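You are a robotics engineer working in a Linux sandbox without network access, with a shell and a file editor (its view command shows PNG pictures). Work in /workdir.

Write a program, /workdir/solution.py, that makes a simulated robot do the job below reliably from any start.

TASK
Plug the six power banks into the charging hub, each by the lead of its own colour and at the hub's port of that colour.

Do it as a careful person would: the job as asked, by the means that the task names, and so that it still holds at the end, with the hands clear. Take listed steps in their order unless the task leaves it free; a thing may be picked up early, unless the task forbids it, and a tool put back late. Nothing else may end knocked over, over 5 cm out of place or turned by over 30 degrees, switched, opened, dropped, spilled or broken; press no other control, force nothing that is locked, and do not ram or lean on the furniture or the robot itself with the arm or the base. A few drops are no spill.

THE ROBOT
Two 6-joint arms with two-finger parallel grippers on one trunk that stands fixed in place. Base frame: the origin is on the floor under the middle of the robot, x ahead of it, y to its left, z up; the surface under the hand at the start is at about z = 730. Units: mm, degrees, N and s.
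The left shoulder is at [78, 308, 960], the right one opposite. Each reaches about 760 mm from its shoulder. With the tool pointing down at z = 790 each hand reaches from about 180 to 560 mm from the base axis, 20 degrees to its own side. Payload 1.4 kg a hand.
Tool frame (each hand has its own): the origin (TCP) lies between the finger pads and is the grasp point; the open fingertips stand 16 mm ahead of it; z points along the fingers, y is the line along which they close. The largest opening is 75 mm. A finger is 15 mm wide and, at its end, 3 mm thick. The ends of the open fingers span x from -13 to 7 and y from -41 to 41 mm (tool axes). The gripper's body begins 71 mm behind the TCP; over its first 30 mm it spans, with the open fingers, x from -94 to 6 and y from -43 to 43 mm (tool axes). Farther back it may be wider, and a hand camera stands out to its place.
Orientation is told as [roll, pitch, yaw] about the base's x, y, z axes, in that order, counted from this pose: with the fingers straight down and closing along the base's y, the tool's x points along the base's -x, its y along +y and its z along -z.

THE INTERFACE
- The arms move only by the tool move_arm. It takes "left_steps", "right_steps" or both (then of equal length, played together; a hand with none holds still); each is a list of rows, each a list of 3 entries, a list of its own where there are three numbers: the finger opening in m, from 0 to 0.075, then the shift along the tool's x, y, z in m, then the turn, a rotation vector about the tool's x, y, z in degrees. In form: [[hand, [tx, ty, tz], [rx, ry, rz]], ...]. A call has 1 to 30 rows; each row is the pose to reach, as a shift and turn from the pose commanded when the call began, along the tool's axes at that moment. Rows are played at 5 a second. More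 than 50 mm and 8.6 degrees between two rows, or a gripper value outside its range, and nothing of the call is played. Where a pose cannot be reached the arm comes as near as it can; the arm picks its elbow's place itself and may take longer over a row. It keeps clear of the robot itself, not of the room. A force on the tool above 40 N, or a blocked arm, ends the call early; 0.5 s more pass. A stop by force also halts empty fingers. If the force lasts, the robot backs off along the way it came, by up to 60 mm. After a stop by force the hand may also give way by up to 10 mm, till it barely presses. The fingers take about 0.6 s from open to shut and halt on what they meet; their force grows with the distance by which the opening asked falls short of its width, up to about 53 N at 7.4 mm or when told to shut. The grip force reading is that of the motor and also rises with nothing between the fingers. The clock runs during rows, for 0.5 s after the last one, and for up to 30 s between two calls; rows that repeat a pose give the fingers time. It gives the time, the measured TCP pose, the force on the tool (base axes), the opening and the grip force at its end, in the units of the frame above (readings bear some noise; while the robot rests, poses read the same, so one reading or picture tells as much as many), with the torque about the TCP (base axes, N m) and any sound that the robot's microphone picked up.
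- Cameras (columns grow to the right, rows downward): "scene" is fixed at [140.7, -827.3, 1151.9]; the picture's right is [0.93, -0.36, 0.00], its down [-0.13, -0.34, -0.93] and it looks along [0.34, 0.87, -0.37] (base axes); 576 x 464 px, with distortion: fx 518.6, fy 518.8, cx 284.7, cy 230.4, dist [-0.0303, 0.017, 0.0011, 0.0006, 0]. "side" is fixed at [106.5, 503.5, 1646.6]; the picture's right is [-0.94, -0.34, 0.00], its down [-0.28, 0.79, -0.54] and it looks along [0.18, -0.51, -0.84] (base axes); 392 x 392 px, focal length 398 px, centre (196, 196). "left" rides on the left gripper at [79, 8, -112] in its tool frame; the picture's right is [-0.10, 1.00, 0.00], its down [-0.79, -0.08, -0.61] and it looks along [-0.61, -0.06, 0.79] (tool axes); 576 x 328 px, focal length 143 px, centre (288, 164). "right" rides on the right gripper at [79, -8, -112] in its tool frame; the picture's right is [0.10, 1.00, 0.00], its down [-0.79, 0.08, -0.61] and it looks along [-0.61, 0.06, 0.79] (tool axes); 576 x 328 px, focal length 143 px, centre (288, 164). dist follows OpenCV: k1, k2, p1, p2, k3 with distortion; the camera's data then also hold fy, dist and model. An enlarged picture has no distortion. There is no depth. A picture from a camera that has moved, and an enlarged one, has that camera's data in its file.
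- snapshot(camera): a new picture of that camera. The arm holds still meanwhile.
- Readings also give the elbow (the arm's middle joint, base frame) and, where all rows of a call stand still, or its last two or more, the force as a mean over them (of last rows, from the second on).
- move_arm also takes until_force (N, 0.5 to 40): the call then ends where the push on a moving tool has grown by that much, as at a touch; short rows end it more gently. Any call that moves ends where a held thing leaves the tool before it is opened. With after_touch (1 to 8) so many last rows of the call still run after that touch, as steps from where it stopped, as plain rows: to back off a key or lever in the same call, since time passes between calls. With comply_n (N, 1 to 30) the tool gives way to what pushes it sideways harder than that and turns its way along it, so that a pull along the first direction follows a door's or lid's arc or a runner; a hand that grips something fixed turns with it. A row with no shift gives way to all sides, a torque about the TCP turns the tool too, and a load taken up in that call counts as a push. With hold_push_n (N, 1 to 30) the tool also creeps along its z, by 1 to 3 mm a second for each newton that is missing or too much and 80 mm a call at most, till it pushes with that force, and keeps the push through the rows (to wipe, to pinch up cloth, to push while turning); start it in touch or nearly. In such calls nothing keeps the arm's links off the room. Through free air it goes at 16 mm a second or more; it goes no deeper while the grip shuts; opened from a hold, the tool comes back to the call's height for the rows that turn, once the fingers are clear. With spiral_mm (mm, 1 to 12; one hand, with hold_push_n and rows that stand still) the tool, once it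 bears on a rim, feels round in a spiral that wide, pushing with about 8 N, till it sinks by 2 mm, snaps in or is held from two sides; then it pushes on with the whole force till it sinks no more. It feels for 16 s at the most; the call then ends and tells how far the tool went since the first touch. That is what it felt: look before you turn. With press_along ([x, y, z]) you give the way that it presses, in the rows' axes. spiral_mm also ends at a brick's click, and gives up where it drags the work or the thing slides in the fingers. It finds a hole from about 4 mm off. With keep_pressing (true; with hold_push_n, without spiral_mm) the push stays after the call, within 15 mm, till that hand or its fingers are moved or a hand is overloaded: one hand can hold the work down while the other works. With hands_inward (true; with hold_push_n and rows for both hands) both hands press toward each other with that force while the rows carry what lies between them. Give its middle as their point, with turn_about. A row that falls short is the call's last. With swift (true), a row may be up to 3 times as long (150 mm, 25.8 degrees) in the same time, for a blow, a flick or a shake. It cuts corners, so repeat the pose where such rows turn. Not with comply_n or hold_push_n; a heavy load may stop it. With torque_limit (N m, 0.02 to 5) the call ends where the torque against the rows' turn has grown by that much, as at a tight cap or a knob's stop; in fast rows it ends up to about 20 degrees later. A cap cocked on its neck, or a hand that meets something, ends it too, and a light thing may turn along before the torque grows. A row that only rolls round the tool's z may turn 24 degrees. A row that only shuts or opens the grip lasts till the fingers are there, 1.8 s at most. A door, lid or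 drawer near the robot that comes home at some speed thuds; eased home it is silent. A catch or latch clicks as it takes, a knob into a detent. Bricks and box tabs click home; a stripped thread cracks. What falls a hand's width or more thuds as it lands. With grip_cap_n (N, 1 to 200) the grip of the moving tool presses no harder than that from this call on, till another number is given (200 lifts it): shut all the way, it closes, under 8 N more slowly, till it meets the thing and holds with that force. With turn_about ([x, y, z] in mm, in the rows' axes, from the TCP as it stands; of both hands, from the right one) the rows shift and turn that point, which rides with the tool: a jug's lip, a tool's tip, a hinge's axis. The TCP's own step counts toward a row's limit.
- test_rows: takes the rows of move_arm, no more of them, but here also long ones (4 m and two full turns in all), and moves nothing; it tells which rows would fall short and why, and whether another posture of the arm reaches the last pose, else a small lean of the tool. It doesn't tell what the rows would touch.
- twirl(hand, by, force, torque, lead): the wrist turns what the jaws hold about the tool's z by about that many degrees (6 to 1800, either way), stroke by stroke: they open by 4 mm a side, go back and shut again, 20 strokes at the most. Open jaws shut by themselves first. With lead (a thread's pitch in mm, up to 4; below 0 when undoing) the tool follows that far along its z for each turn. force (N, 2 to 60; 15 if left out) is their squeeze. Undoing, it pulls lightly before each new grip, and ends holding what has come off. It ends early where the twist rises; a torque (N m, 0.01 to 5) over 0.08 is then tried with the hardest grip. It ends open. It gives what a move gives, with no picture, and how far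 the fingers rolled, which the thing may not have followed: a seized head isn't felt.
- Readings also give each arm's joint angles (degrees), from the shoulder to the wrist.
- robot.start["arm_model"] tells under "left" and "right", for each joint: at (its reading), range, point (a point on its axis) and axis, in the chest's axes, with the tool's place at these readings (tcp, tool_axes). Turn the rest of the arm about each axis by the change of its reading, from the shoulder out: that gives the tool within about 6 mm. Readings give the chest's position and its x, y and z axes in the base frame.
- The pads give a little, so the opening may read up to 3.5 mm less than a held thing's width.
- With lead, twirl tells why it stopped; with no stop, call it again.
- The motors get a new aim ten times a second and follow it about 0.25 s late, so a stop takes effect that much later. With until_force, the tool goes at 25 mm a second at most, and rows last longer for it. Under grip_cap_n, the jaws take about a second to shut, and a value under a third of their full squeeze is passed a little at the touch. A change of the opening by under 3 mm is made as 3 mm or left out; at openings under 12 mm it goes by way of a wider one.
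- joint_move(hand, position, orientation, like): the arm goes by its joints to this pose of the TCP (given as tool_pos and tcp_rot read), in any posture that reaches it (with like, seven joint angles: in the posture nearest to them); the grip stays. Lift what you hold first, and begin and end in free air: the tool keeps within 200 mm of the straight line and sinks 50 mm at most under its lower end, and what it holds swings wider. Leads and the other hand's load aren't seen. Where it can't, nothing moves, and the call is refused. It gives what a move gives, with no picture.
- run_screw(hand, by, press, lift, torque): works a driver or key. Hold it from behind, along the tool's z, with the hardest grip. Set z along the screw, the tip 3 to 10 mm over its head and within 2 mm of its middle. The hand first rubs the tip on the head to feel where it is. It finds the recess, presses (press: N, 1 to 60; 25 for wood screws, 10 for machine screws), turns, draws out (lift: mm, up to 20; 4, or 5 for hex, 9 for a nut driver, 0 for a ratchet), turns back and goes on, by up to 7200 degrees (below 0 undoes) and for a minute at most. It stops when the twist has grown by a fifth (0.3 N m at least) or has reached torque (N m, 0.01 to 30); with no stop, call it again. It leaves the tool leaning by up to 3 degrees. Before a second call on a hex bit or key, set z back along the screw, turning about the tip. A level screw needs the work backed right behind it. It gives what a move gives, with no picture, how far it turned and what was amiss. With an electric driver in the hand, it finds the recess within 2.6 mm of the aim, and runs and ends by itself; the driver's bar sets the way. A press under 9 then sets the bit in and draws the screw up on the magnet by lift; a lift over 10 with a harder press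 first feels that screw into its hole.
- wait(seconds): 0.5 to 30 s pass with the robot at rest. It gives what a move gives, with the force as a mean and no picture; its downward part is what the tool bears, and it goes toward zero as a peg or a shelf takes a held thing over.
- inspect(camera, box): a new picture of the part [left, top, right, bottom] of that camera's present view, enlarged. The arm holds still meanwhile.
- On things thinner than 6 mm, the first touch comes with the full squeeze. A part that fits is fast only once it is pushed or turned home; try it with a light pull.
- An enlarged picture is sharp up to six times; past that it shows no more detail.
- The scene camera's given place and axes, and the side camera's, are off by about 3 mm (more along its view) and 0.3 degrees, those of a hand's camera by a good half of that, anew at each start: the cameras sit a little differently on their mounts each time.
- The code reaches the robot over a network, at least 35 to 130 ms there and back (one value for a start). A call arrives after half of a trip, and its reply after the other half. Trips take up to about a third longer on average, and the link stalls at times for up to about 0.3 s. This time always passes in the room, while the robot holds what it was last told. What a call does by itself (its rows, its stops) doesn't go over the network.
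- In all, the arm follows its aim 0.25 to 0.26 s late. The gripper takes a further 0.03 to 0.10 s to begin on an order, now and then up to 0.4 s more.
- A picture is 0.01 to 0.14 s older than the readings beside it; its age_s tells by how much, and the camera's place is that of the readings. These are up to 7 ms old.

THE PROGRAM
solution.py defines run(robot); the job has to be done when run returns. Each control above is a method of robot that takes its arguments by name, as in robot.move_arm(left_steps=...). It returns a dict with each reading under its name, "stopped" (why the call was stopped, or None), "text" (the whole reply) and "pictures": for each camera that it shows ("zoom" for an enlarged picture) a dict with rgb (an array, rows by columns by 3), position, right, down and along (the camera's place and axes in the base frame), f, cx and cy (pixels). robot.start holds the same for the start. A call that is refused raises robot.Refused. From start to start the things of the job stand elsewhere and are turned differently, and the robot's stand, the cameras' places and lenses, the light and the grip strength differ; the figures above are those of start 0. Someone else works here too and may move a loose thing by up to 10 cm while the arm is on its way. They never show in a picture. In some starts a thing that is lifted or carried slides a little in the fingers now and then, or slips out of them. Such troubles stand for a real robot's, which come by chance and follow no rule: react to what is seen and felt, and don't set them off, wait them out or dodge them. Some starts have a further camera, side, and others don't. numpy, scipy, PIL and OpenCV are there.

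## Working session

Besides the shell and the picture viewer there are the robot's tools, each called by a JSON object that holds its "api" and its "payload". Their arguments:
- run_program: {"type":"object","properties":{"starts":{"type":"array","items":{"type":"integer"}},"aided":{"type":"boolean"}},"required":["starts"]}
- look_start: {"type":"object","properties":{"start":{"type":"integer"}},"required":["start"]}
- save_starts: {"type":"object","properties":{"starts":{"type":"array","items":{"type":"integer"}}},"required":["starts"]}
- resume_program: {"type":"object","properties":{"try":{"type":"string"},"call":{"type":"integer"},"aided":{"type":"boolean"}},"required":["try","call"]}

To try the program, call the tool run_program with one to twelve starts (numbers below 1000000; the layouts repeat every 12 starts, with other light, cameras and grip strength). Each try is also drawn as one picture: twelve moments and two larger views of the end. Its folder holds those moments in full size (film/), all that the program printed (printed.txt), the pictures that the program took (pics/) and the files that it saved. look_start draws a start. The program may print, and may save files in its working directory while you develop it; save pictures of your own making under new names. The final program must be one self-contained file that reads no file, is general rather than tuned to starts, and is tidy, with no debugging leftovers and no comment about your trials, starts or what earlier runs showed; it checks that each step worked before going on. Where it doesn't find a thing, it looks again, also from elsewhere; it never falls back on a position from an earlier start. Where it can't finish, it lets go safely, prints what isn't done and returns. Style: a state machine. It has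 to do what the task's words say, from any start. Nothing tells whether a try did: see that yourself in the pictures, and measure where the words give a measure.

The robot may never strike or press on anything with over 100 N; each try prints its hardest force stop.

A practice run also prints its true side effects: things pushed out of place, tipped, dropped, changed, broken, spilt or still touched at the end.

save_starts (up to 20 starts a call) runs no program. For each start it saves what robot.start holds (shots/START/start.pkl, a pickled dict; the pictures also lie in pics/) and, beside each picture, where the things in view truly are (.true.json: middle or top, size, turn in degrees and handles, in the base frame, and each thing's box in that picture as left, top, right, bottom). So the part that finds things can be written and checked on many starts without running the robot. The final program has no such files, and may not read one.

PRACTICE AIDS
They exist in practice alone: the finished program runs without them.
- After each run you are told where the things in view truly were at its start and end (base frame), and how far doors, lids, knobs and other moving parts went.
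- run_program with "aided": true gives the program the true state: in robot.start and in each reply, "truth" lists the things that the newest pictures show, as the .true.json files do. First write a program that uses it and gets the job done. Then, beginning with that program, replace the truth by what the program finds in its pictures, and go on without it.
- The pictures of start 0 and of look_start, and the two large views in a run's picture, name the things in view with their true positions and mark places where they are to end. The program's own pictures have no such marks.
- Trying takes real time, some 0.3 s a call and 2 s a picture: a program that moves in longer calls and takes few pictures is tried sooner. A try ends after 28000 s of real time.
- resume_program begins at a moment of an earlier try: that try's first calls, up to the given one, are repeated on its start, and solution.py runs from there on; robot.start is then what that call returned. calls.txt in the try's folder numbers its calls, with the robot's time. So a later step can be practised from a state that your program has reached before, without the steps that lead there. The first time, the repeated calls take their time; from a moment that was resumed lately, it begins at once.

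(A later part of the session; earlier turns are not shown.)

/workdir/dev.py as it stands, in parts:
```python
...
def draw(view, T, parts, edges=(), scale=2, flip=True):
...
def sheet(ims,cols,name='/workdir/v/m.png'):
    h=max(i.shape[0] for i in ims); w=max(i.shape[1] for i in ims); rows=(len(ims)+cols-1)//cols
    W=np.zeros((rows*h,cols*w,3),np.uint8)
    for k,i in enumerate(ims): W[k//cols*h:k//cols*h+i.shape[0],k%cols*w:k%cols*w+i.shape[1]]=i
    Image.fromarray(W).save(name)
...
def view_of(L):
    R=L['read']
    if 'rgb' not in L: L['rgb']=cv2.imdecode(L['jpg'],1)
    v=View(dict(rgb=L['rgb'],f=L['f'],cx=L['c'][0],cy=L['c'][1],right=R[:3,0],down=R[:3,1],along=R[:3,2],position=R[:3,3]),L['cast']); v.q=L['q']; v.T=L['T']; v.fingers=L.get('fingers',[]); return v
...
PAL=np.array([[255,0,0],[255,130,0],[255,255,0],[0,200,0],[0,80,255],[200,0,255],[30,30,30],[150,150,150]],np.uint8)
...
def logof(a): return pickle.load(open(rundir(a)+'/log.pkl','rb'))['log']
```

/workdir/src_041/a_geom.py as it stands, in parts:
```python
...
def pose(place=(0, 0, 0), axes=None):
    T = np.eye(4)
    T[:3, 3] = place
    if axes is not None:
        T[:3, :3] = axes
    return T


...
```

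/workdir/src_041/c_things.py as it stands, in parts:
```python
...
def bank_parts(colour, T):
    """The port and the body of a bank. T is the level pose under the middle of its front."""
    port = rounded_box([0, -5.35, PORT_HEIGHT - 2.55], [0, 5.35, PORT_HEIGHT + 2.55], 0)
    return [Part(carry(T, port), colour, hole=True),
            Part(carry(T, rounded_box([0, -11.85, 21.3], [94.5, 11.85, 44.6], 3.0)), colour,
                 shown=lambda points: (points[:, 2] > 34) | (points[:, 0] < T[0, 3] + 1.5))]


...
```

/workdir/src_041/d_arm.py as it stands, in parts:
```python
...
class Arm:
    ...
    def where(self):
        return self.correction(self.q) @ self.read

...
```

```bash
cd /workdir; awk '/@880/,/@1179/' runs/041_start26/out.txt | cut -c1-200 | head -130
```

```text
> study yellow small plug @880 1299s
  study [-101.6 -162.9 4.1] [-0.9 0.3 -34.1] 1.60 #283
  grasp right firm tilt 41 play 14 sweep 0 cost 1.0 first -0.0 snag 0 shove 0 
  lying 0.90 [-1.9 0.6 2.0] 6.0 [-0.9 0.0 -33.6] corner [1.3 3.9 49.2] #285
  err [-0.3 0.1 0.7]
  lying 0.88 [-0.5 -0.9 -0.8] 5.2 [-0.9 0.2 -33.3] corner [-1.3 -0.1 1.0] #286
  gap 11.2 [-0.8 -0.4 1.1]
> offer  @893 1315s
  held 0.62 [1.3 2.3 1.5] [0.1 0.4 0.8] gap 11.2 seat [2.6 2.3 0.5 0.1 0.5 0.8] #288
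  bank red [-0.8 266.0 0.2] -0.3 60
  bank green [0.3 220.2 0.1] -0.0 25
  sighted True #289
  tip [-0.2 -1.2 0.9] #291 
  tip [0.3 0.4 -4.3] #292 
  tip [0.7 -0.6 2.1] #293 
  tip [0.4 -0.8 -6.5] #294 
  tip [0.2 1.0 6.0] #295 
  tip [0.3 0.4 2.4] #296 
  tip [0.4 -0.6 0.3] #297 
  go [0.5 -0.6 0.3]
  tip [0.8 -0.1 0.2] #298 
  F 21
> offer  @919 1361s
  held 0.76 [0.0 -0.3 0.3] [-0.2 -0.7 2.1] gap 11.2 seat [3.6 2.0 0.6 -0.1 -0.2 2.9] #300
  bank red [-1.3 265.8 0.1] -0.2 38
  bank green [-0.1 220.0 0.1] -0.0 23
  sighted True #301
  tip [1.0 -0.8 1.1] #303 
  tip [0.3 1.7 0.2] #304 
  tip [0.5 -0.1 1.1] #305 
  tip [1.0 1.4 2.2] #306 
  tip [0.1 2.7 1.8] #307 
  tip [0.1 -2.1 -2.9] #308 
  tip [0.7 -0.6 -0.1] #309 
  go [0.6 -0.6 -0.0]
  tip [0.3 -0.5 0.4] #310 
  F 21
> offer  @945 1405s
  held 0.50 [-0.7 -4.0 -6.1] [-0.3 15.1 0.4] gap 11.2 seat [2.7 -2.1 -5.4 -0.5 14.9 3.3] #312
  bank red [-6.5 265.1 0.1] 0.1 50
  bank green [-5.5 219.7 0.1] -0.1 43
  sighted True #313
  tip [12.4 -3.7 11.9] #315 
> offer  @956 1421s
  held 0.68 [0.1 3.6 4.2] [1.1 -17.5 -2.3] gap 11.2 seat [3.7 1.7 -1.4 0.0 -2.6 1.2] #317
  bank red [-2.4 265.2 0.2] 0.0 63
  bank green [-0.2 220.1 0.0] 0.0 24
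  sighted True #318
  tip [0.7 -1.6 -0.4] #320 
  tip [0.2 1.4 0.1] #321 
  tip [1.0 -0.4 -1.5] #322 
  go [0.8 -0.4 -0.6]
  tip [0.8 -0.3 -1.4] #323 
  F 21
TROUBLE it does not go into its port 
> scan  @980 1464s
choose y yS(-94,-161,-84):-0.0
> study yellow small plug @982 1467s
  study [-95.4 -161.1 4.1] [-3.2 0.3 -79.5] 1.50 #326
  grasp right (array([-6.0, 0.0]), np.float64(0.0)) tilt 0 play 14 sweep 0 cost 3.0 first -0.0 snag 0 shove 0 drop [-92.0 -154.0] -48
  lying 0.89 [-0.5 0.6 2.2] 6.3 [-3.3 1.8 -79.3] corner [-0.4 2.2 51.5] #328
  err [0.2 1.0 -0.1]
  lying 0.89 [-0.4 0.4 -0.1] 6.2 [-3.3 2.0 -79.3] corner [0.3 0.8 1.4] #329
  gap 11.5 [0.1 -2.3 1.2]
> scan  @1000 1493s
choose y yS(-92,-157,-81):-0.0
> study yellow small plug @1002 1496s
  study [-92.0 -156.8 4.1] [-2.2 0.2 -80.9] 1.56 #332
  grasp right (array([-6.0, 0.0]), np.float64(0.0)) tilt 0 play 14 sweep 0 cost 3.0 first -0.0 snag 0 shove 0 drop [-92.0 -140.0] -51
  lying 0.91 [-0.5 0.7 2.2] 6.3 [-2.4 2.1 -80.5] corner [-0.7 2.2 50.7] #334
  err [0.3 2.0 2.6]
  lying 0.91 [-0.8 0.8 0.3] 6.6 [-2.4 2.2 -80.5] corner [0.5 0.5 0.5] #335
  gap 11.5 [0.6 -2.0 0.3]
> scan  @1020 1520s
choose y yS(-90,-147,-82):-0.0
> study yellow small plug @1022 1522s
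  study [-90.1 -146.7 4.1] [-2.2 0.0 -81.6] 1.54 #338
  grasp right (array([-6.0, 0.0]), np.float64(0.0)) tilt 0 play 14 sweep 0 cost 3.0 first -0.0 snag 0 shove 0 drop [-104.0 -168.0] -52
  lying 0.89 [-0.3 0.8 2.2] 6.3 [-2.2 0.5 -81.7] corner [-1.5 3.7 50.5] #340
  err [0.7 0.7 1.3]
  lying 0.91 [-0.8 0.8 0.0] 6.3 [-2.2 1.0 -81.7] corner [1.7 0.7 0.9] #341
  gap 11.5 [1.3 -0.4 0.7]
> scan  @1040 1546s
choose y yS(-109,-170,-60):-0.0
> study yellow small plug @1042 1549s
  study [-109.8 -170.0 4.0] [-0.7 -0.0 -60.9] 1.56 #344
  grasp right firm tilt 41 play 14 sweep 0 cost 1.0 first -0.0 snag 0 shove 0 
  lying 0.90 [-1.6 1.6 2.2] 6.2 [-0.6 2.3 -60.4] corner [-0.0 2.0 50.3] #346
  err [1.1 0.6 0.3]
  lying 0.91 [-0.9 -1.5 -0.4] 5.8 [-0.5 2.1 -60.3] corner [-0.2 1.3 0.3] #347
  gap 11.2 [-0.2 1.3 0.3]
> offer  @1055 1565s
  held 0.62 [1.0 2.9 3.1] [-0.3 0.0 3.0] gap 11.2 seat [1.1 2.9 2.8 -0.3 0.2 3.0] #349
  bank red [0.0 265.0 0.0] -0.0 0
  bank green [0.0 220.0 0.0] 0.0 0
  sighted False #350
  tip [-7.4 1.3 -3.6] #352 UNREG
  held 0.58 [-0.2 -0.3 -0.6] [-0.8 -2.3 -0.8] gap 11.2 seat [8.0 2.9 0.6 -1.2 -2.1 2.2] #349
  tip [-1.0 -1.7 2.8] #353 UNREG
  tip [-0.8 -1.4 0.8] #354 UNREG
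  tip [0.2 1.8 1.7] #355 UNREG
  tip [-0.1 0.8 1.1] #356 UNREG
  go [0.1 0.8 1.0]
  tip [1.1 -0.3 -5.6] #357 UNREG
  F 21
> offer  @1077 1605s
  held 0.56 [-1.0 -0.8 -3.0] [-0.6 -0.9 0.1] gap 11.2 seat [8.6 2.1 -2.9 -1.8 -2.9 2.3] #359
  BAD SEAT
> scan  @1085 1618s
choose y yS(-118,-158,-92):-0.0
> study yellow small plug @1087 1621s
  study [-119.4 -158.1 4.0] [-1.1 0.1 -88.0] 1.56 #362
  grasp right (array([-6.0, 0.0]), np.float64(0.0)) tilt 0 play 14 sweep 0 cost 3.0 first -0.0 snag 0 shove 0 drop [-80.0 -168.0] -41
  lying 0.91 [-0.5 1.4 3.7] 7.7 [-0.8 3.0 -88.2] corner [-1.4 4.3 49.7] #364
  err [-0.4 0.2 0.8]
  lying 0.86 [-0.6 0.5 0.4] 8.1 [-0.7 3.0 -88.3] corner [0.4 -0.7 -0.6] #365
  gap 11.4 [0.1 -1.2 -0.6]
> scan  @1105 1646s
choose y yS(-78,-170,-72):-0.0
> study yellow small plug @1107 1648s
  study [-78.8 -169.9 4.2] [-3.7 0.7 -70.6] 1.52 #368
  grasp right firm tilt 41 play 14 sweep 0 cost 1.0 first -0.0 snag 0 shove 0 
  lying 0.92 [-0.9 1.5 2.5] 6.7 [-2.2 9.2 -68.7] corner [-0.9 3.9 49.1] #370
  err [0.3 -2.7 -1.4]
  err [-0.2 1.1 1.2]
  lying 0.91 [-0.9 -1.8 -0.7] 6.1 [-2.1 9.5 -69.0] corner [-1.9 1.8 -1.4] #371
  gap 11.2 [-1.4 0.7 -1.4]
> offer  @1121 1667s
  held 0.59 [1.0 3.3 3.5] [-0.7 0.1 2.2] gap 11.2 seat [2.1 3.3 5.3 -0.7 0.4 2.2] #373
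  bank red [-2.2 264.9 0.7] -0.0 33
```

```bash
cd /workdir; cat e16.py e22.py; cat runs/041_start28/printed.txt; ls runs/041_start28/film; cat src/e_survey.py src/c_things.py
```

```text
# e16.py RUN:idx,idx ... full pictures, rotated, with plug outline and port mark
from dev import *
ims=[]; C={}
for a in sys.argv[1:]:
  r,ii=a.split(':')
  if r not in C: C={r:logof(r)}
  for i in ii.split(','):
    L=C[r][int(i)]; v=view_of(L); v.rgb=(255*(v.rgb/255.)**.7).astype(np.uint8)
    if 'plug' in L:
        shape=SMALL if L.get('shape')=='small' else LARGE
        im=draw(v,L['plug'],[Part(shape.body,2)],(),1,True).copy()
    else: im=v.rgb[::-1,::-1].copy()
    cv2.putText(im,r[9:]+':'+i+' '+L['tag'],(2,14),0,.5,(255,255,255)); ims.append(im)
sheet(ims,3 if len(ims)>4 else 2)
# e22.py RUN:idx:x,y[,z][:halfwidth mm] ... crops round a station point
from dev import *
ims=[];C={}
for a in sys.argv[1:]:
    r,ii,xy,*w=a.split(':'); w=float(w[0]) if w else 90
    if r not in C: C={r:logof(r)}
    p=np.array(([*map(float,xy.split(','))]+[4])[:3])
    for i in ii.split(','):
        l=C[r][int(i)]; v=view_of(l); c=v.project(p); k=int(w*v.f/norm(p-v.T[:3,3]))
        im=cv2.getRectSubPix((255*(v.rgb/255.)**.75).astype(np.uint8),(2*k,int(1.5*k)),tuple(map(float,c)))[::-1,::-1]
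        im=cv2.resize(im,(400,300),interpolation=cv2.INTER_CUBIC); cv2.putText(im,r[9:]+':'+i+' '+l['tag'],(2,14),0,.5,(255,255,255)); ims.append(im)
sheet(ims,4 if len(ims)!=6 else 3)
All six banks are plugged into the hub.
00_0s.png
01_35s.png
02_116s.png
03_166s.png
04_238s.png
05_372s.png
06_518s.png
07_787s.png
08_921s.png
09_1078s.png
10_1327s.png
11_1488s.png


class Station:
    """Finds the hub and the banks, and by them the offsets of the arms' joints."""

    def __init__(self, arms):
        self.arms = arms
        self.sightings = []
        self.hub_colours = None
        self.bank_ports = {}

    def parts(self, without=()):
        """The parts of the hub and of the banks, without the banks of these colours."""
        return hub_parts(self.hub_colours) + [part for colour, slot in self.bank_ports.items() if colour not in without
                                              for part in bank_parts(colour, pose([0, slot, 0]))]

    def sight(self, arm, view):
        """Finds the hub in a view, and keeps the place of its labels there for the calibration."""
        score, T, labels = match_labels(view)
        colours = self.hub_colours or [labels.get(k, labels.get(k + 6, [None]))[0] for k in range(6)]
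        missing = set(range(6)) - set(colours)
        if score < 6 or len(missing) > 1 or len(missing) != colours.count(None):
            return False
        colours = [missing.pop() if colour is None else int(colour) for colour in colours]
        marks, pixels = LABELS[list(labels)], np.array([pixel for _, pixel in labels.values()])

        def swung(x):
            return pose(x[:3] + T[:3, 3], turn(x[3:]) @ T[:3, :3])

        T = view.T = swung(least_squares(lambda x: np.r_[(view.project(marks, swung(x)) - pixels).ravel(), x / 10],
                                         np.zeros(6), loss='soft_l1').x)
        fit = Fit([view], hub_parts(colours), lambda x, _: T @ inv(swung(x)), [4, 4, 4, 1, 1, 1], (3, 2, 1, 0.7))
        if fit.matched < 250:
            return False
        view.T = swung(fit.x)
        if self.hub_colours is None:
            self.hub_colours = colours
            rough = view.read @ inv(view.T)
            for each in self.arms:
                each.station = pose([*rough[:2, 3], each.station[2, 3]], euler(yaw=angles(rough)[2]))
        self.sightings.append((arm, view, marks, view.project(marks)))
        self.calibrate()
        return True

    def calibrate(self):
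        def misfit(x):
            for arm, offsets in zip(self.arms, x[4:].reshape(2, 6)):
                arm.station = pose(x[:3], euler(yaw=x[3]))
                arm.offsets = arm.usual_offsets = offsets
            seen = [(view.project(marks, arm.correction(view.q) @ view.read) - pixels).ravel() * 200 / view.f
                    for arm, view, marks, pixels in self.sightings]
            return np.concatenate(seen + [x[4:] / 2, [(x[2] - TABLE_LEVEL) / 3]])

        left, right = self.arms
        guess = np.r_[left.station[:3, 3], angles(left.station)[2], left.usual_offsets, right.usual_offsets]
        misfit(least_squares(misfit, guess, loss='soft_l1').x)

    def sight_banks(self, view):
        """Finds the banks in a view. Each one that shows gives the place of the port of its colour."""
        for slot in BANK_PORTS:
            kinds = view.kinds_at([[(0, slot + y, z) for y in (-8, -4, 0, 4, 8)] for z in (26, 39, 42)])
            votes = np.bincount(kinds[kinds >= 0], minlength=len(COLOURS))
            colour = int(votes.argmax())
            if votes.max() >= 9 and colour not in self.bank_ports:
                fit = Fit([view], bank_parts(colour, pose([0, slot, 0])), lambda x, _: pose(x), [2, 2, 1], (4, 2, 1, 0.7))
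                if fit.matched >= 30:
                    self.bank_ports[colour] = slot

    def bank_place(self, view, colour):
        """The level pose of a bank in a view, or None. Its lead may have drawn it some way out of the rack."""
        found = []
        for out in range(0, 51, 5):
            start = pose([-out, self.bank_ports[colour], 0])

            def slid(x, _=None):
                return start @ pose(x[:3], euler(yaw=x[3])) @ inv(start)

            fit = Fit([view], bank_parts(colour, start), slid, [3, 1.5, 0.7, 1], (3, 1.5, 0.7, 0.7))
            found.append((fit.matched - out / 3, slid(fit.x) @ start))
        matched, T = max(found, key=lambda each: each[0])
        dbg('  bank', COLOURS[colour], T[:3, 3], angles(T)[2].round(1), int(matched))  #D
        return T if matched >= 15 else None

    def drawn_out(self, views, colour):
        """How far these views show a bank drawn out of its rack; 0 if it is home."""
        out = np.median([-T[0, 3] for view in views if (T := self.bank_place(view, colour)) is not None] or [0])
        return out if out > 5 else 0.0


# ---------------------------------------------------------------- the things
# The station's frame has its origin on the table under the middle of the hub's front, x into the hub, z up.

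PORT_HEIGHT = 33.0
LEAD_LENGTH = 440.0
LEG = 222.0  # a loose lead lies as a U; this far its plugs are from the bend
HUB_PORTS = (2.5 - np.arange(6)) * 36.0
BANK_PORTS = np.array([265.0, 220.0, 175.0, -175.0, -220.0, -265.0])
LABELS = np.array([[0, y, 11.8] for y in HUB_PORTS] + [[15.0, y, 54.85] for y in HUB_PORTS])
FURNITURE = [rounded_box([-1, -114, 0], [110, 114, 56], 0)] + [
    rounded_box([-4, y - 71, 0], [110, y + 71, 46], 0) for y in (220, -220)]


class Shape:
    """A kind of plug. Its frame lies in the middle of its body, with x toward the metal tip."""

    def __init__(self, name, size, shell, force):
        self.name, self.half, self.seated, self.force = name, np.array(size) / 2, shell - 0.5, force
        self.tip = np.array([size[0] / 2 + shell, 0, 0])
        self.body = rounded_box(-self.half, self.half, 2.2)
        self.bounds = rounded_box(-self.half - [10, 0, 0], self.half + [shell, 0, 0], 0)


LARGE = Shape('large', (25.7, 15.9, 8.9), 9.0, 22)
SMALL = Shape('small', (23.8, 12.35, 8.0), 6.5, 21)


def hub_parts(colours):
    parts = []
    for y, colour in zip(HUB_PORTS, colours):
        parts.append(Part(rounded_box([0, y - 12, 5.45], [0, y + 12, 18.2], 3.8), colour))
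        parts.append(Part(rounded_box([5.65, y - 12, 54.85], [24.3, y + 12, 54.85], 3.9), colour))
        parts.append(Part(rounded_box([0, y - 6.93, PORT_HEIGHT - 3.27], [0, y + 6.93, PORT_HEIGHT + 3.27], 0), None))
    return parts


def bank_parts(colour, T):
    """The port and the body of a bank. T is the level pose under the middle of its front."""
    port = rounded_box([0, -5.35, PORT_HEIGHT - 2.55], [0, 5.35, PORT_HEIGHT + 2.55], 0)
    return [Part(carry(T, port), colour, hole=True),
            Part(carry(T, rounded_box([0, -11.85, 21.3], [94.5, 11.85, 44.6], 3.0)), colour,
                 shown=lambda points: (points[:, 2] > 34) | (points[:, 0] < T[0, 3] + 1.5))]


def match_labels(view):
    """Lays the hub's two rows of labels onto the patches of a view.

    Gives a score, the camera's pose that goes with it, and for each label that is seen its colour and pixel.
    """
    patches = view.patches()
    best = (0, None, {})
    if len(patches) < 6:
        return best
    colours, pixels = (np.array(column) for column in zip(*patches))
    spots = view.on_level(pixels, LABELS[0, 2])
    for a, b in np.ndindex(len(spots), len(spots)):
        line = spots[a] - spots[b]
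        if line[1] <= 1.5 * abs(line[0]) or colours[a] == colours[b]:
            continue
        facing = euler(yaw=np.degrees(np.arctan2(line[0], line[1])))
        for apart in range(2, 6):
            stretch = (HUB_PORTS[0] - HUB_PORTS[apart]) / norm(line)
            for first in range(6 - apart if 0.8 < stretch < 1.25 else 0):
                T = pose(LABELS[first] + facing @ (view.T[:3, 3] - spots[a]) * stretch, facing @ view.T[:3, :3])
                off = norm(view.project(LABELS, T)[:, None] - pixels, axis=2) * norm(LABELS[first] - T[:3, 3]) / view.f
                nearest, hit = off.argmin(1), off.min(1) < 8
                same = (colours[nearest[:6]] == colours[nearest[6:]])[hit[:6] & hit[6:]]
                score = hit.sum() + same.sum() - 3 * (~same).sum() - off.min(1)[hit].mean() / 8
                if score > best[0]:
                    best = (score, T, {k: patches[nearest[k]] for k in np.flatnonzero(hit)})
    return best
```

View /workdir/runs/041_start28/film.png

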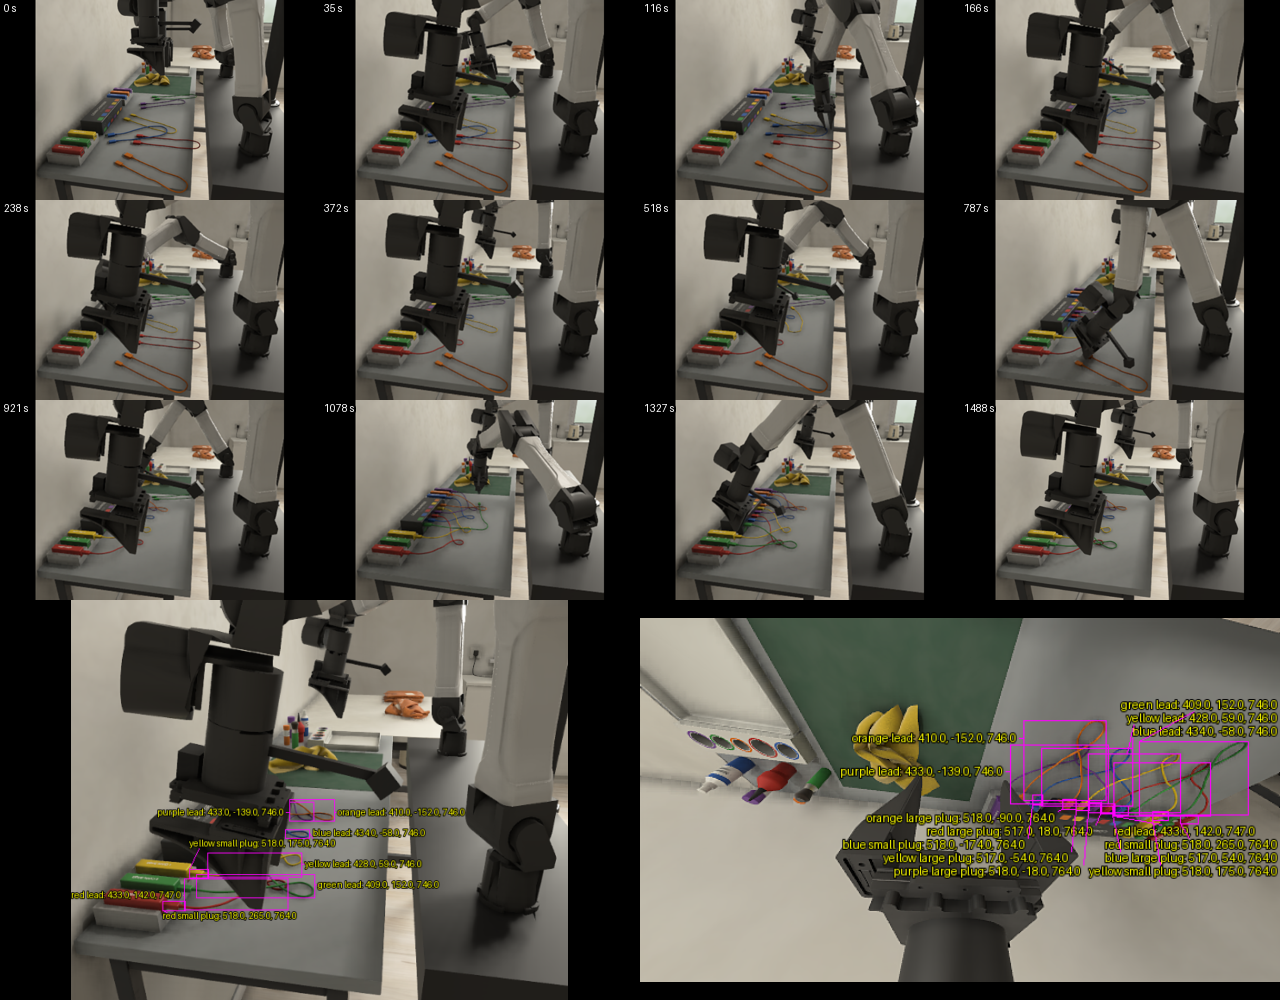

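```bash
cd /workdir; cat dev.py | head -80; cat e34.py; cat src/b_vision.py
```

```text
import pickle,glob,time,json,sys
dbg=print
from PIL import Image
for f in sorted(glob.glob('/workdir/src/[a-y]_*.py')): exec(compile(open(f).read(),f,'exec'))
np.set_printoptions(suppress=True,linewidth=170,precision=2)
def draw(view, T, parts, edges=(), scale=2, flip=True):
    im = cv2.resize(view.rgb, None, fx=scale, fy=scale, interpolation=cv2.INTER_CUBIC)
    P = lambda u: tuple(int(round(v)) for v in (u + 0.5) * scale - 0.5)
    for p in parts:
        got = p.outline(view, T, 0.5)
        if got:
            for u in got[1]: cv2.circle(im, P(u), 0, (255, 255, 255), -1)
    for e in edges:
        if e.view is view:
            for u, r in zip(e.pixels, e.misfit(T)): cv2.circle(im, P(u), 2 if scale>1.5 else 1, (0, 255, 255) if abs(r) < 0.8 else (255, 0, 255), -1)
    return im[::-1, ::-1] if flip else im
def sheet(ims,cols,name='/workdir/v/m.png'):
    h=max(i.shape[0] for i in ims); w=max(i.shape[1] for i in ims); rows=(len(ims)+cols-1)//cols
    W=np.zeros((rows*h,cols*w,3),np.uint8)
    for k,i in enumerate(ims): W[k//cols*h:k//cols*h+i.shape[0],k%cols*w:k%cols*w+i.shape[1]]=i
    Image.fromarray(W).save(name)
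def lastrun(n=1): return sorted(glob.glob('/workdir/runs/*'))[-n]
def view_of(L):
    R=L['read']
    if 'rgb' not in L: L['rgb']=cv2.imdecode(L['jpg'],1)
    v=View(dict(rgb=L['rgb'],f=L['f'],cx=L['c'][0],cy=L['c'][1],right=R[:3,0],down=R[:3,1],along=R[:3,2],position=R[:3,3]),L['cast']); v.q=L['q']; v.T=L['T']; v.fingers=L.get('fingers',[]); return v
class Fake:
    def __init__(s,n): s.start=pickle.load(open(f'/workdir/shots/{n%12}/start.pkl','rb'))

PAL=np.array([[255,0,0],[255,130,0],[255,255,0],[0,200,0],[0,80,255],[200,0,255],[30,30,30],[150,150,150]],np.uint8)
def rundir(a): return sorted(glob.glob('/workdir/runs/%s*'%a))[0]
def logof(a): return pickle.load(open(rundir(a)+'/log.pkl','rb'))['log']
# bank place in review views
from dev import *
import multiprocessing as mp
dbg=lambda *a:0
RUNS='036_start15 036_start23 036_start12 036_start14 036_start18 036_start16 037_start13 037_start17 037_start19 037_start20 037_start21 037_start22'.split()
PORTS={0:265,3:220,2:175,4:-175,1:-220,5:-265}
def place(view,colour):
    found=[]
    for out in range(0,51,5):
        start=pose([-out,PORTS[colour],0])
        def slid(x,_=None): return start@pose(x[:3],euler(yaw=x[3]))@inv(start)
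        fit=Fit([view],bank_parts(colour,start),slid,[3,1.5,.7,1],(3,1.5,.7,.7))
        found.append((fit.matched-out/3,slid(fit.x)@start))
    return max(found,key=lambda e:e[0])
def job(r):
    res={}
    for i,l in enumerate(logof(r)):
        if l['tag']=='review' and l['f']>400:
            v=view_of(l)
            for c,y in PORTS.items():
                if abs(l['T'][1,3]-y)<110:
                    m,T=place(v,c); res.setdefault(COLOURS[c][0],[]).append('%.0f/%d'%(T[0,3],m))
    return r+' '+' | '.join(k+' '+' '.join(v) for k,v in res.items())
for s in mp.Pool(4).map(job,RUNS): print(s)


# ---------------------------------------------------------------- pictures

COLOURS = ('red', 'orange', 'yellow', 'green', 'blue', 'purple')
HUES = np.array([2.0, 23.0, 46.0, 124.0, 221.0, 275.0])
HUE_SPANS = np.array([11.0, 11.0, 12.0, 35.0, 25.0, 25.0])
GAMMA = 1.8
BARE, UNSEEN = -1, -2  # the kinds of pixels that show no colour


def colour_cast(rgb):
    """The gain of each channel, judged by the grey parts of a picture."""
    image = rgb.astype(np.float32)
    high, low = image.max(2), image.min(2)
    grey = image[(high > 60) & (high < 235) & (high - low < 0.3 * high)]
    return np.median(grey / grey.mean(1, keepdims=True), 0)


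class View:
    """A picture with its colours sorted. T is the camera's pose in the station's frame."""

    def __init__(self, picture, cast):
        self.rgb = picture['rgb']
        self.f, self.centre = picture['f'], np.array([picture['cx'], picture['cy']])
        axes = np.stack([picture['right'], picture['down'], picture['along']], 1)
        self.read = self.T = pose(picture['position'], Rotation.from_matrix(axes).as_matrix())
        balanced = (self.rgb / cast).astype(np.float32)
        smooth = cv2.GaussianBlur(balanced, (0, 0), 0.6)
        self.hue, saturation, value = cv2.split(cv2.cvtColor(smooth / 255, cv2.COLOR_RGB2HSV))
        self.purity = saturation * value / (value + 0.06)
        off = abs(wrap(self.hue[..., None] - HUES.astype(np.float32)))
        vivid = (self.purity > 0.28) & (saturation * value > 0.06) & (off.min(2) < 25)
        self.kind = np.where(vivid, off.argmin(2), BARE).astype(np.int8)
        self.light = cv2.GaussianBlur((balanced / 160) ** GAMMA * (160 / GAMMA), (0, 0), 0.6)
        self.tinted = {None: np.dstack([self.light, smooth.min(2)])}

    def layers(self, colour):
        """The light of each pixel, and how purely it shows that colour; for None, how white it is."""
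        if colour not in self.tinted:
            share = np.clip((HUE_SPANS[colour] - abs(wrap(self.hue - HUES[colour]))) / 6 + 0.5, 0, 1)
            self.tinted[colour] = np.dstack([self.light, self.purity * share]).astype(np.float32)
        return self.tinted[colour]

    def foreign(self, colour):
        """Which pixels show another colour than that, or lie right beside such."""
        return cv2.dilate(((self.kind >= 0) & (self.kind != colour)).astype(np.uint8), np.ones((5, 5)))

    def masked(self, solids):
        """The kind of each pixel, without what shows of the fingers and of these solids."""
        kind = self.kind.copy()
        for solid in solids + [carry(self.T, finger) for finger in self.fingers]:
            if carry(inv(self.T), solid)[:, 2].min() > 5:
                corners = np.clip(self.project(solid), -2e4, 2e4).astype(np.int32)
                cv2.fillConvexPoly(kind, cv2.convexHull(corners), UNSEEN)
        return kind

    def project(self, points, T=None):
        seen = carry(inv(self.T if T is None else T), points)
        return seen[..., :2] / np.maximum(seen[..., 2:], 1.0) * self.f + self.centre

    def kinds_at(self, places, solids=None):
        """The kinds of the pixels that show a grid of places. With solids, those and the fingers count as unseen."""
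        kind = self.kind if solids is None else self.masked(solids)
        return cv2.remap(kind, self.project(places).astype(np.float32), None, cv2.INTER_NEAREST, borderValue=UNSEEN)

    def on_level(self, pixels, z):
        """Where the rays of these pixels meet the level z."""
        flat = (np.asarray(pixels, float) - self.centre) / self.f
        rays = flat @ self.T[:3, :2].T + self.T[:3, 2]
        return self.T[:3, 3] + rays * (z - self.T[2, 3]) / np.minimum(rays[..., 2:], -1e-3)

    def patches(self):
        """The colour and the middle of each whole, four-cornered patch."""
        found = []
        for colour in range(len(COLOURS)):
            count, index, stats, _ = cv2.connectedComponentsWithStats((self.kind == colour).astype(np.uint8))
            for i, (x, y, w, h, area) in enumerate(stats[1:count], 1):
                if area < 25 or min(x, y) < 3 or x + w > index.shape[1] - 3 or y + h > index.shape[0] - 3:
                    continue
                m = cv2.moments((index[y:y + h, x:x + w] == i).astype(np.uint8))
                fill = area ** 2 / (12 * np.sqrt(max(m['mu20'] * m['mu02'] - m['mu11'] ** 2, 1e-6)))
                if 0.97 < fill < 1.08:
                    found.append((colour, np.array([x + m['m10'] / area, y + m['m01'] / area])))
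        return found


def rounded_box(low, high, radius):
    """Points whose hull is a box, or a flat plate, with rounded edges."""
    low, high = np.array(low, float), np.array(high, float)
    radii = np.minimum(radius, (high - low) / 2)
    arc = np.radians(np.linspace(0, 90, 5))
    ball = np.array([[np.cos(u) * np.cos(v), np.sin(u) * np.cos(v), np.sin(v)] for u in arc for v in arc])
    if radius and not radii.all():
        ball = np.zeros((5, 3))
        ball[:, radii > 0] = np.stack([np.cos(arc), np.sin(arc)], 1)
    signs = np.array(np.meshgrid(*[[-1, 1]] * 3)).reshape(3, -1, 1).transpose(1, 2, 0)
    points = (low + high) / 2 + signs * ((high - low) / 2 - radii + ball * radii)
    return np.unique(points.reshape(-1, 3).round(3), axis=0)


class Part:
    """A convex solid of one colour, a hole in that colour, or (with no colour) a thin bright rim.

    A buried part may have cables on it, so its edges against other colours don't count.
    """

    def __init__(self, solid, colour, hole=False, shown=None, faint=0.25, buried=False):
        self.solid, self.colour, self.sign = solid, colour, -1 if hole else 1
        self.shown, self.faint, self.buried = shown, faint, buried

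    def outline(self, view, T, spacing=1.5):
        """Points on the silhouette: in the part's frame, in the picture, their normals, pixels per mm."""
        seen = carry(inv(view.T) @ T, self.solid)
        if seen[:, 2].min() < 25:
            return None
        pixels = seen[:, :2] / seen[:, 2:] * view.f + view.centre
        size = np.array(view.kind.shape[::-1])
        if (pixels.max(0) < 0).any() or (pixels.min(0) > size).any():
            return None
        ring = cv2.convexHull(pixels.astype(np.float32), returnPoints=False)[:, 0]
        ring = np.r_[ring, ring[0]]
        run = np.r_[0, np.cumsum(norm(np.diff(pixels[ring], axis=0), axis=1))]
        step = max(spacing * view.f / seen[:, 2].mean(), 2.0)
        marks = np.arange(step / 2, run[-1], step)
        i = np.searchsorted(run, marks) - 1
        a, b, t = ring[i], ring[i + 1], (marks - run[i]) / (run[i + 1] - run[i])
        t = t / seen[b, 2] / (t / seen[b, 2] + (1 - t) / seen[a, 2])
        points = self.solid[a] + t[:, None] * (self.solid[b] - self.solid[a])
        side = pixels[b] - pixels[a]
        normals = side[:, ::-1] * [1, -1] / norm(side, axis=1, keepdims=True)
        scale = view.f / (seen[a, 2] + t * (seen[b, 2] - seen[a, 2]))
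        pixels = view.project(carry(T, points))
        keep = (pixels > 5).all(1) & (pixels < size - 6).all(1)
        if self.shown:
            keep &= self.shown(points)
        return (points[keep], pixels[keep], normals[keep], scale[keep]) if keep.any() else None


class Edges:
    """The outline of a part as it is found in a view, within reach mm of where it is expected."""

    def __init__(self, view, part, outline, reach):
        points, pixels, normals, scale = outline
        span = int(max(2, np.ceil(reach * scale.mean())))
        flank = int(np.clip(round(0.5 * scale.mean()), 2, 3))
        steps = np.arange(-span - flank - 1, span + flank + 2)
        across = pixels[:, None] + steps[:, None] * normals[:, None] * part.sign
        along = normals[:, None, ::-1] * [-1, 1]
        layers = sum(cv2.remap(view.layers(part.colour), (across + k * along).astype(np.float32), None,
                               cv2.INTER_LINEAR, borderMode=cv2.BORDER_REPLICATE) for k in (-1, 0, 1)) / 3
        profile, mid = layers[..., 3], np.arange(flank + 1, len(steps) - flank - 1)
        if part.colour is None:
            far = max(2, round(1.1 * scale.mean()))
            ground = np.maximum(*[profile[:, np.clip(mid + k, 0, len(steps) - 1)] for k in (-far, far)])
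            peak = cv2.GaussianBlur(profile, (0, 1), max(0.6, 0.25 * scale.mean()))
            good = peak[:, mid] - ground > 5 + 0.08 * ground
            strength = 1.0
        else:
            peak = norm(np.gradient(layers[..., :3], axis=1), axis=2)
            inner, outer = profile[:, mid - flank], profile[:, mid + flank]
            good = (inner > part.faint) & (inner - outer > 0.6 * part.faint) & (outer < 0.6 * inner)
            strength = peak[:, mid] * (inner - outer)
        hidden = np.zeros(good.shape, bool)
        if part.buried:
            hidden = cv2.remap(view.foreign(part.colour), across.astype(np.float32), None, cv2.INTER_NEAREST)[:, mid + 1] > 0
        good &= ~hidden & (peak[:, mid] >= peak[:, mid - 1]) & (peak[:, mid] > peak[:, mid + 1])
        best = mid[np.where(good, strength / (1 + (2 * steps[mid] / span) ** 2), -1).argmax(1)]
        a, b, c = (peak[np.arange(len(best)), best + k] for k in (-1, 0, 1))
        shift = (steps[best] + np.clip(0.5 * (a - c) / np.minimum(a - 2 * b + c, -1e-3), -0.6, 0.6)) * part.sign
        found = good.any(1)
        self.view, self.part, self.sought = view, part, len(found) - 0.7 * (hidden[:, span] & ~found).sum()
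        self.points, self.normals, self.scale = points[found], normals[found], scale[found]
        self.pixels = (pixels + shift[:, None] * normals)[found]

    def misfit(self, T):
        return ((self.view.project(carry(T, self.points)) - self.pixels) * self.normals).sum(1)


class Fit:
    """Finds the numbers x, each within about its spread of zero, that lay the parts onto the views.

    place(x, view) gives the pose of the parts for that view.
    """

    def __init__(self, views, parts, place, spread, reaches):
        spread = np.asarray(spread, float)
        self.x, self.matched, self.share, self.edges = np.zeros(len(spread)), 0, 0.0, []
        for reach in reaches:
            self.edges = [Edges(view, part, outline, reach) for view in views for part in parts
                          if (outline := part.outline(view, place(self.x, view)))]
            if not sum(len(edges.points) for edges in self.edges):
                self.matched, self.share = 0, 0.0
                return

            def misfit(x):
                poses = {view: place(x, view) for view in views}
                return np.concatenate([edges.misfit(poses[edges.view]) for edges in self.edges])

            scale = np.concatenate([edges.scale for edges in self.edges])
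            start = misfit(self.x)
            J = np.stack([(misfit(self.x + 0.02 * d) - start) / 0.02 for d in np.diag(spread)], 1)
            step = np.zeros(len(spread))
            for softness in (0.6, 0.4, 0.25, 0.25):
                weight = 1.5 / (1 + ((start + J @ step) / np.maximum(softness * reach * scale, 0.4)) ** 2) ** 2
                step = -np.linalg.solve((J.T * weight) @ J + np.eye(len(spread)),
                                        (J.T * weight) @ start + self.x / spread)
            self.x = self.x + step * spread
            self.matched = int((abs(start + J @ step) < np.maximum(0.3 * scale, 0.7)).sum())
            self.share = self.matched / sum(edges.sought for edges in self.edges)
```

```bash
cd /workdir; cat > e41.py <<'EOF'
from dev import *
L=logof('041_start28')
idx=[i for i,l in enumerate(L) if l['tag']=='review' and l['f']>400][:9]
print([(i,L[i]['T'][:3,3].round()) for i in idx])
ims=[]
for i in idx[:4]:
    v=view_of(L[i]); ims.append(v.rgb[::-1,::-1].copy())
    if len(ims)>=6: break
v=view_of(L[idx[1]]); ims.append(PAL[np.where(v.kind<0,6,v.kind)][::-1,::-1].copy())
ims.append(draw(v,pose(),bank_parts(0,pose([0,265,0]))+bank_parts(3,pose([0,220,0])),(),1).copy())
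sheet(ims,2)
EOF
python e41.py
```

```text
[(260, array([-125.,  260.,  250.])), (262, array([-120.,  289.,  251.])), (264, array([-120.,  280.,  251.])), (266, array([-121.,  272.,  252.])), (268, array([-118.,  277.,  250.])), (270, array([-123.,  228.,  242.])), (272, array([-123.,  248.,  240.])), (274, array([-131.,  196.,  244.])), (276, array([-142.,  149.,  247.]))]
```

View /workdir/v/m.png

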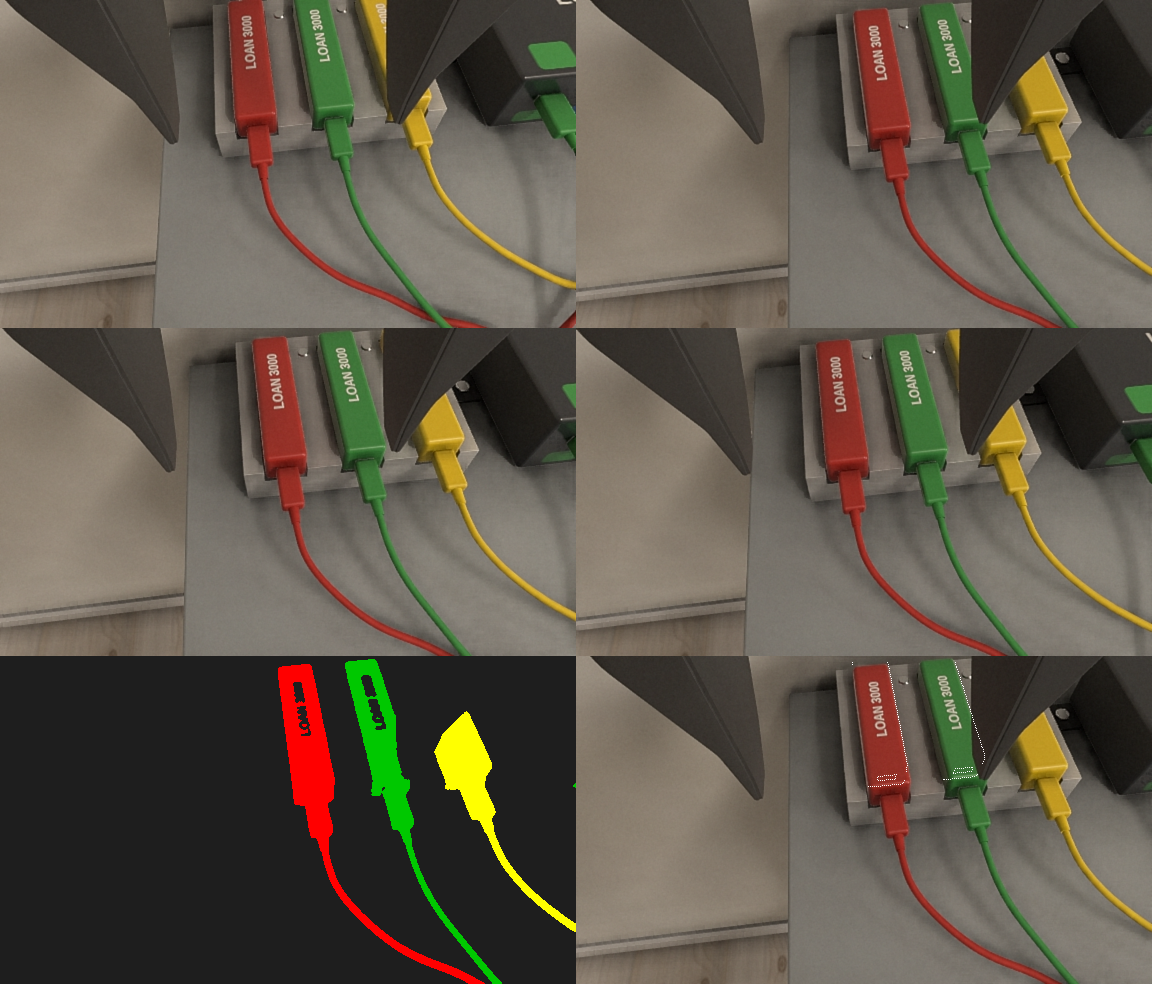

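```bash
cd /workdir; python e16.py 041_start26:311,312,313,315,348,349,350,352,357; cat src/z_log.py 2>/dev/null || cat z_log.py; cat mk.py
```

```text
import pickle, time, traceback, zlib
LOG=[]; CALLS=[0]; CHECK={}; NOW=[0,'']
np.set_printoptions(suppress=True,precision=1,linewidth=170,formatter={'float_kind':lambda v:'%.1f'%v})
_f=open('out.txt','w')
def dbg(*a): print(*a,file=_f,flush=True)
_look=Arm.look
def look(self,target,zoom):
    v=_look(self,target,zoom); v.n=len(LOG)
    LOG.append(dict(side=self.side,jpg=cv2.imencode('.png',v.rgb)[1],f=v.f,c=v.centre,read=v.read,q=v.q,T=v.T,cast=self.cast,tag=NOW[1],offsets=self.offsets.copy(),station=self.station.copy(),hand=self.read,gap=self.gap,fingers=v.fingers,t=NOW[0]))
    return v
Arm.look=look
_reg=Arm.register
def register(self,view,*a,**k):
    ok=_reg(self,view,*a,**k); LOG[view.n].update(T=view.T,reg=ok); return ok
Arm.register=register
def mark(v,plug):
    LOG[v.n].update(plug=plug.T,shape=plug.shape.name,colour=plug.colour,T=v.T); return '#%d'%v.n
class Spy:
    def __init__(s,r): s.r=r; s.start=r.start; s.Refused=r.Refused
    def __getattr__(s,n):
        def call(**k):
            CALLS[0]+=1; r=getattr(s.r,n)(**k); NOW[0]=r.get('t',NOW[0])
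            if r.get('heard') or r.get('stopped'): dbg('   !',r.get('t'),r.get('stopped'),r.get('heard'))
            if CALLS[0]>MAXCALLS: raise SystemExit
            return r
        return call
class _P(pickle.Pickler):
    def persistent_id(s,o):
        if isinstance(o,Spy): return 'robot'
        if o is LARGE: return 'L'
        if o is SMALL: return 'S'
        if isinstance(o,Part): return 'part'
        if isinstance(o,type) and o.__name__ in('Job','Arm','Chain','View','Station','End','Plug','Plan','Grasp','Tug','Hoist'): return 'c'+o.__name__
        if isinstance(o,View) and getattr(o,'n',None) is not None: return 'view'
        if isinstance(o,Plan) and o is not s.keep[0] and o is not s.keep[1]: return 'view'
def checkpoint(job,state):
    import io
    NOW[1]=state.__name__
    if state.__name__ in('scan','study','trace','offer','review','finish'): dbg('>',state.__name__,job.end.name if job.end and state.__name__ in('study','trace') else '','@%d %.0fs'%(CALLS[0],NOW[0]))
    if state.__name__ in('scan','study','trace','offer','review'):
        b=io.BytesIO(); lens=[(a.lens.hue,a.lens.purity,a.lens.light,a.lens.tinted,a.lens.rgb) for a in job.arms]
        for a in job.arms: a.lens.hue=a.lens.purity=a.lens.light=a.lens.tinted=a.lens.rgb=None
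        P=_P(b); P.keep=(job.plan,job.end and job.end.plug and job.end.plug.plan); P.dump((job,state.__name__)); CHECK[CALLS[0]]=zlib.compress(b.getvalue(),1)
def run(robot):
    import io,base64
    t0=time.time(); spy=Spy(robot); state=None
    try:
        if RESUMES:
            RESUME=RESUMES[min(RESUMES,key=lambda t:abs(t-robot.start['t']))]
            class U(pickle.Unpickler):
                def persistent_load(s,i): return spy if i=='robot' else LARGE if i=='L' else SMALL if i=='S' else globals()[i[1:]] if i[0]=='c' else None
            job,name=U(io.BytesIO(zlib.decompress(base64.b64decode(RESUME[1])))).load(); state=getattr(job,name); CALLS[0]=RESUME[0]
            for e in job.ends: e.views,e.out=[],0.0
            if MORE: globals()['MAXCALLS']=CALLS[0]+MORE
        else: job=Job(spy)
        if state: job.resumed=state
        EXPERIMENT(job,state) if EXPERIMENT else job.run()
    except SystemExit: dbg('MAXCALLS')
    except Exception: dbg(traceback.format_exc()); print('CRASH',traceback.format_exc()[-400:])
    finally:
        dbg('real %.0fs cpu %.0fs calls %d sim %.0f'%(time.time()-t0,time.process_time(),CALLS[0],NOW[0]))
        pickle.dump(dict(log=LOG),open('log.pkl','wb')); pickle.dump(CHECK,open('check.pkl','wb'))
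RESUMES={}; MAXCALLS=4000; EXPERIMENT=None
MORE=0
# python mk.py [final] [max=N] [res=rundir:call] [X.py]
import sys,glob,pickle,base64
s=''.join(open(f).read() for f in sorted(glob.glob('/workdir/src/[a-y]_*.py')))
if 'final' in sys.argv:
    s=''.join(l for l in s.splitlines(True) if not l.rstrip().endswith('#D'))
else:
    s+=open('/workdir/z_log.py').read()
    for a in sys.argv[1:]:
        if a.startswith('max='): s+='MAXCALLS=%s\n'%a[4:]
        elif a.startswith('res='):
            d,c=a[4:].split(':'); C=pickle.load(open(glob.glob('/workdir/runs/%s*/check.pkl'%d)[0],'rb'))
            t=float(open(glob.glob('/workdir/runs/%s*/calls.txt'%d)[0]).read().split('\n')[int(c)-1].split()[1])
            s+='RESUMES[%s]=(%s,"%s")\n'%(t,c,base64.b64encode(C[int(c)]).decode())
        else: s+=open(a).read()
compile(s,'solution.py','exec'); open('/workdir/solution.py','w').write(s)
```

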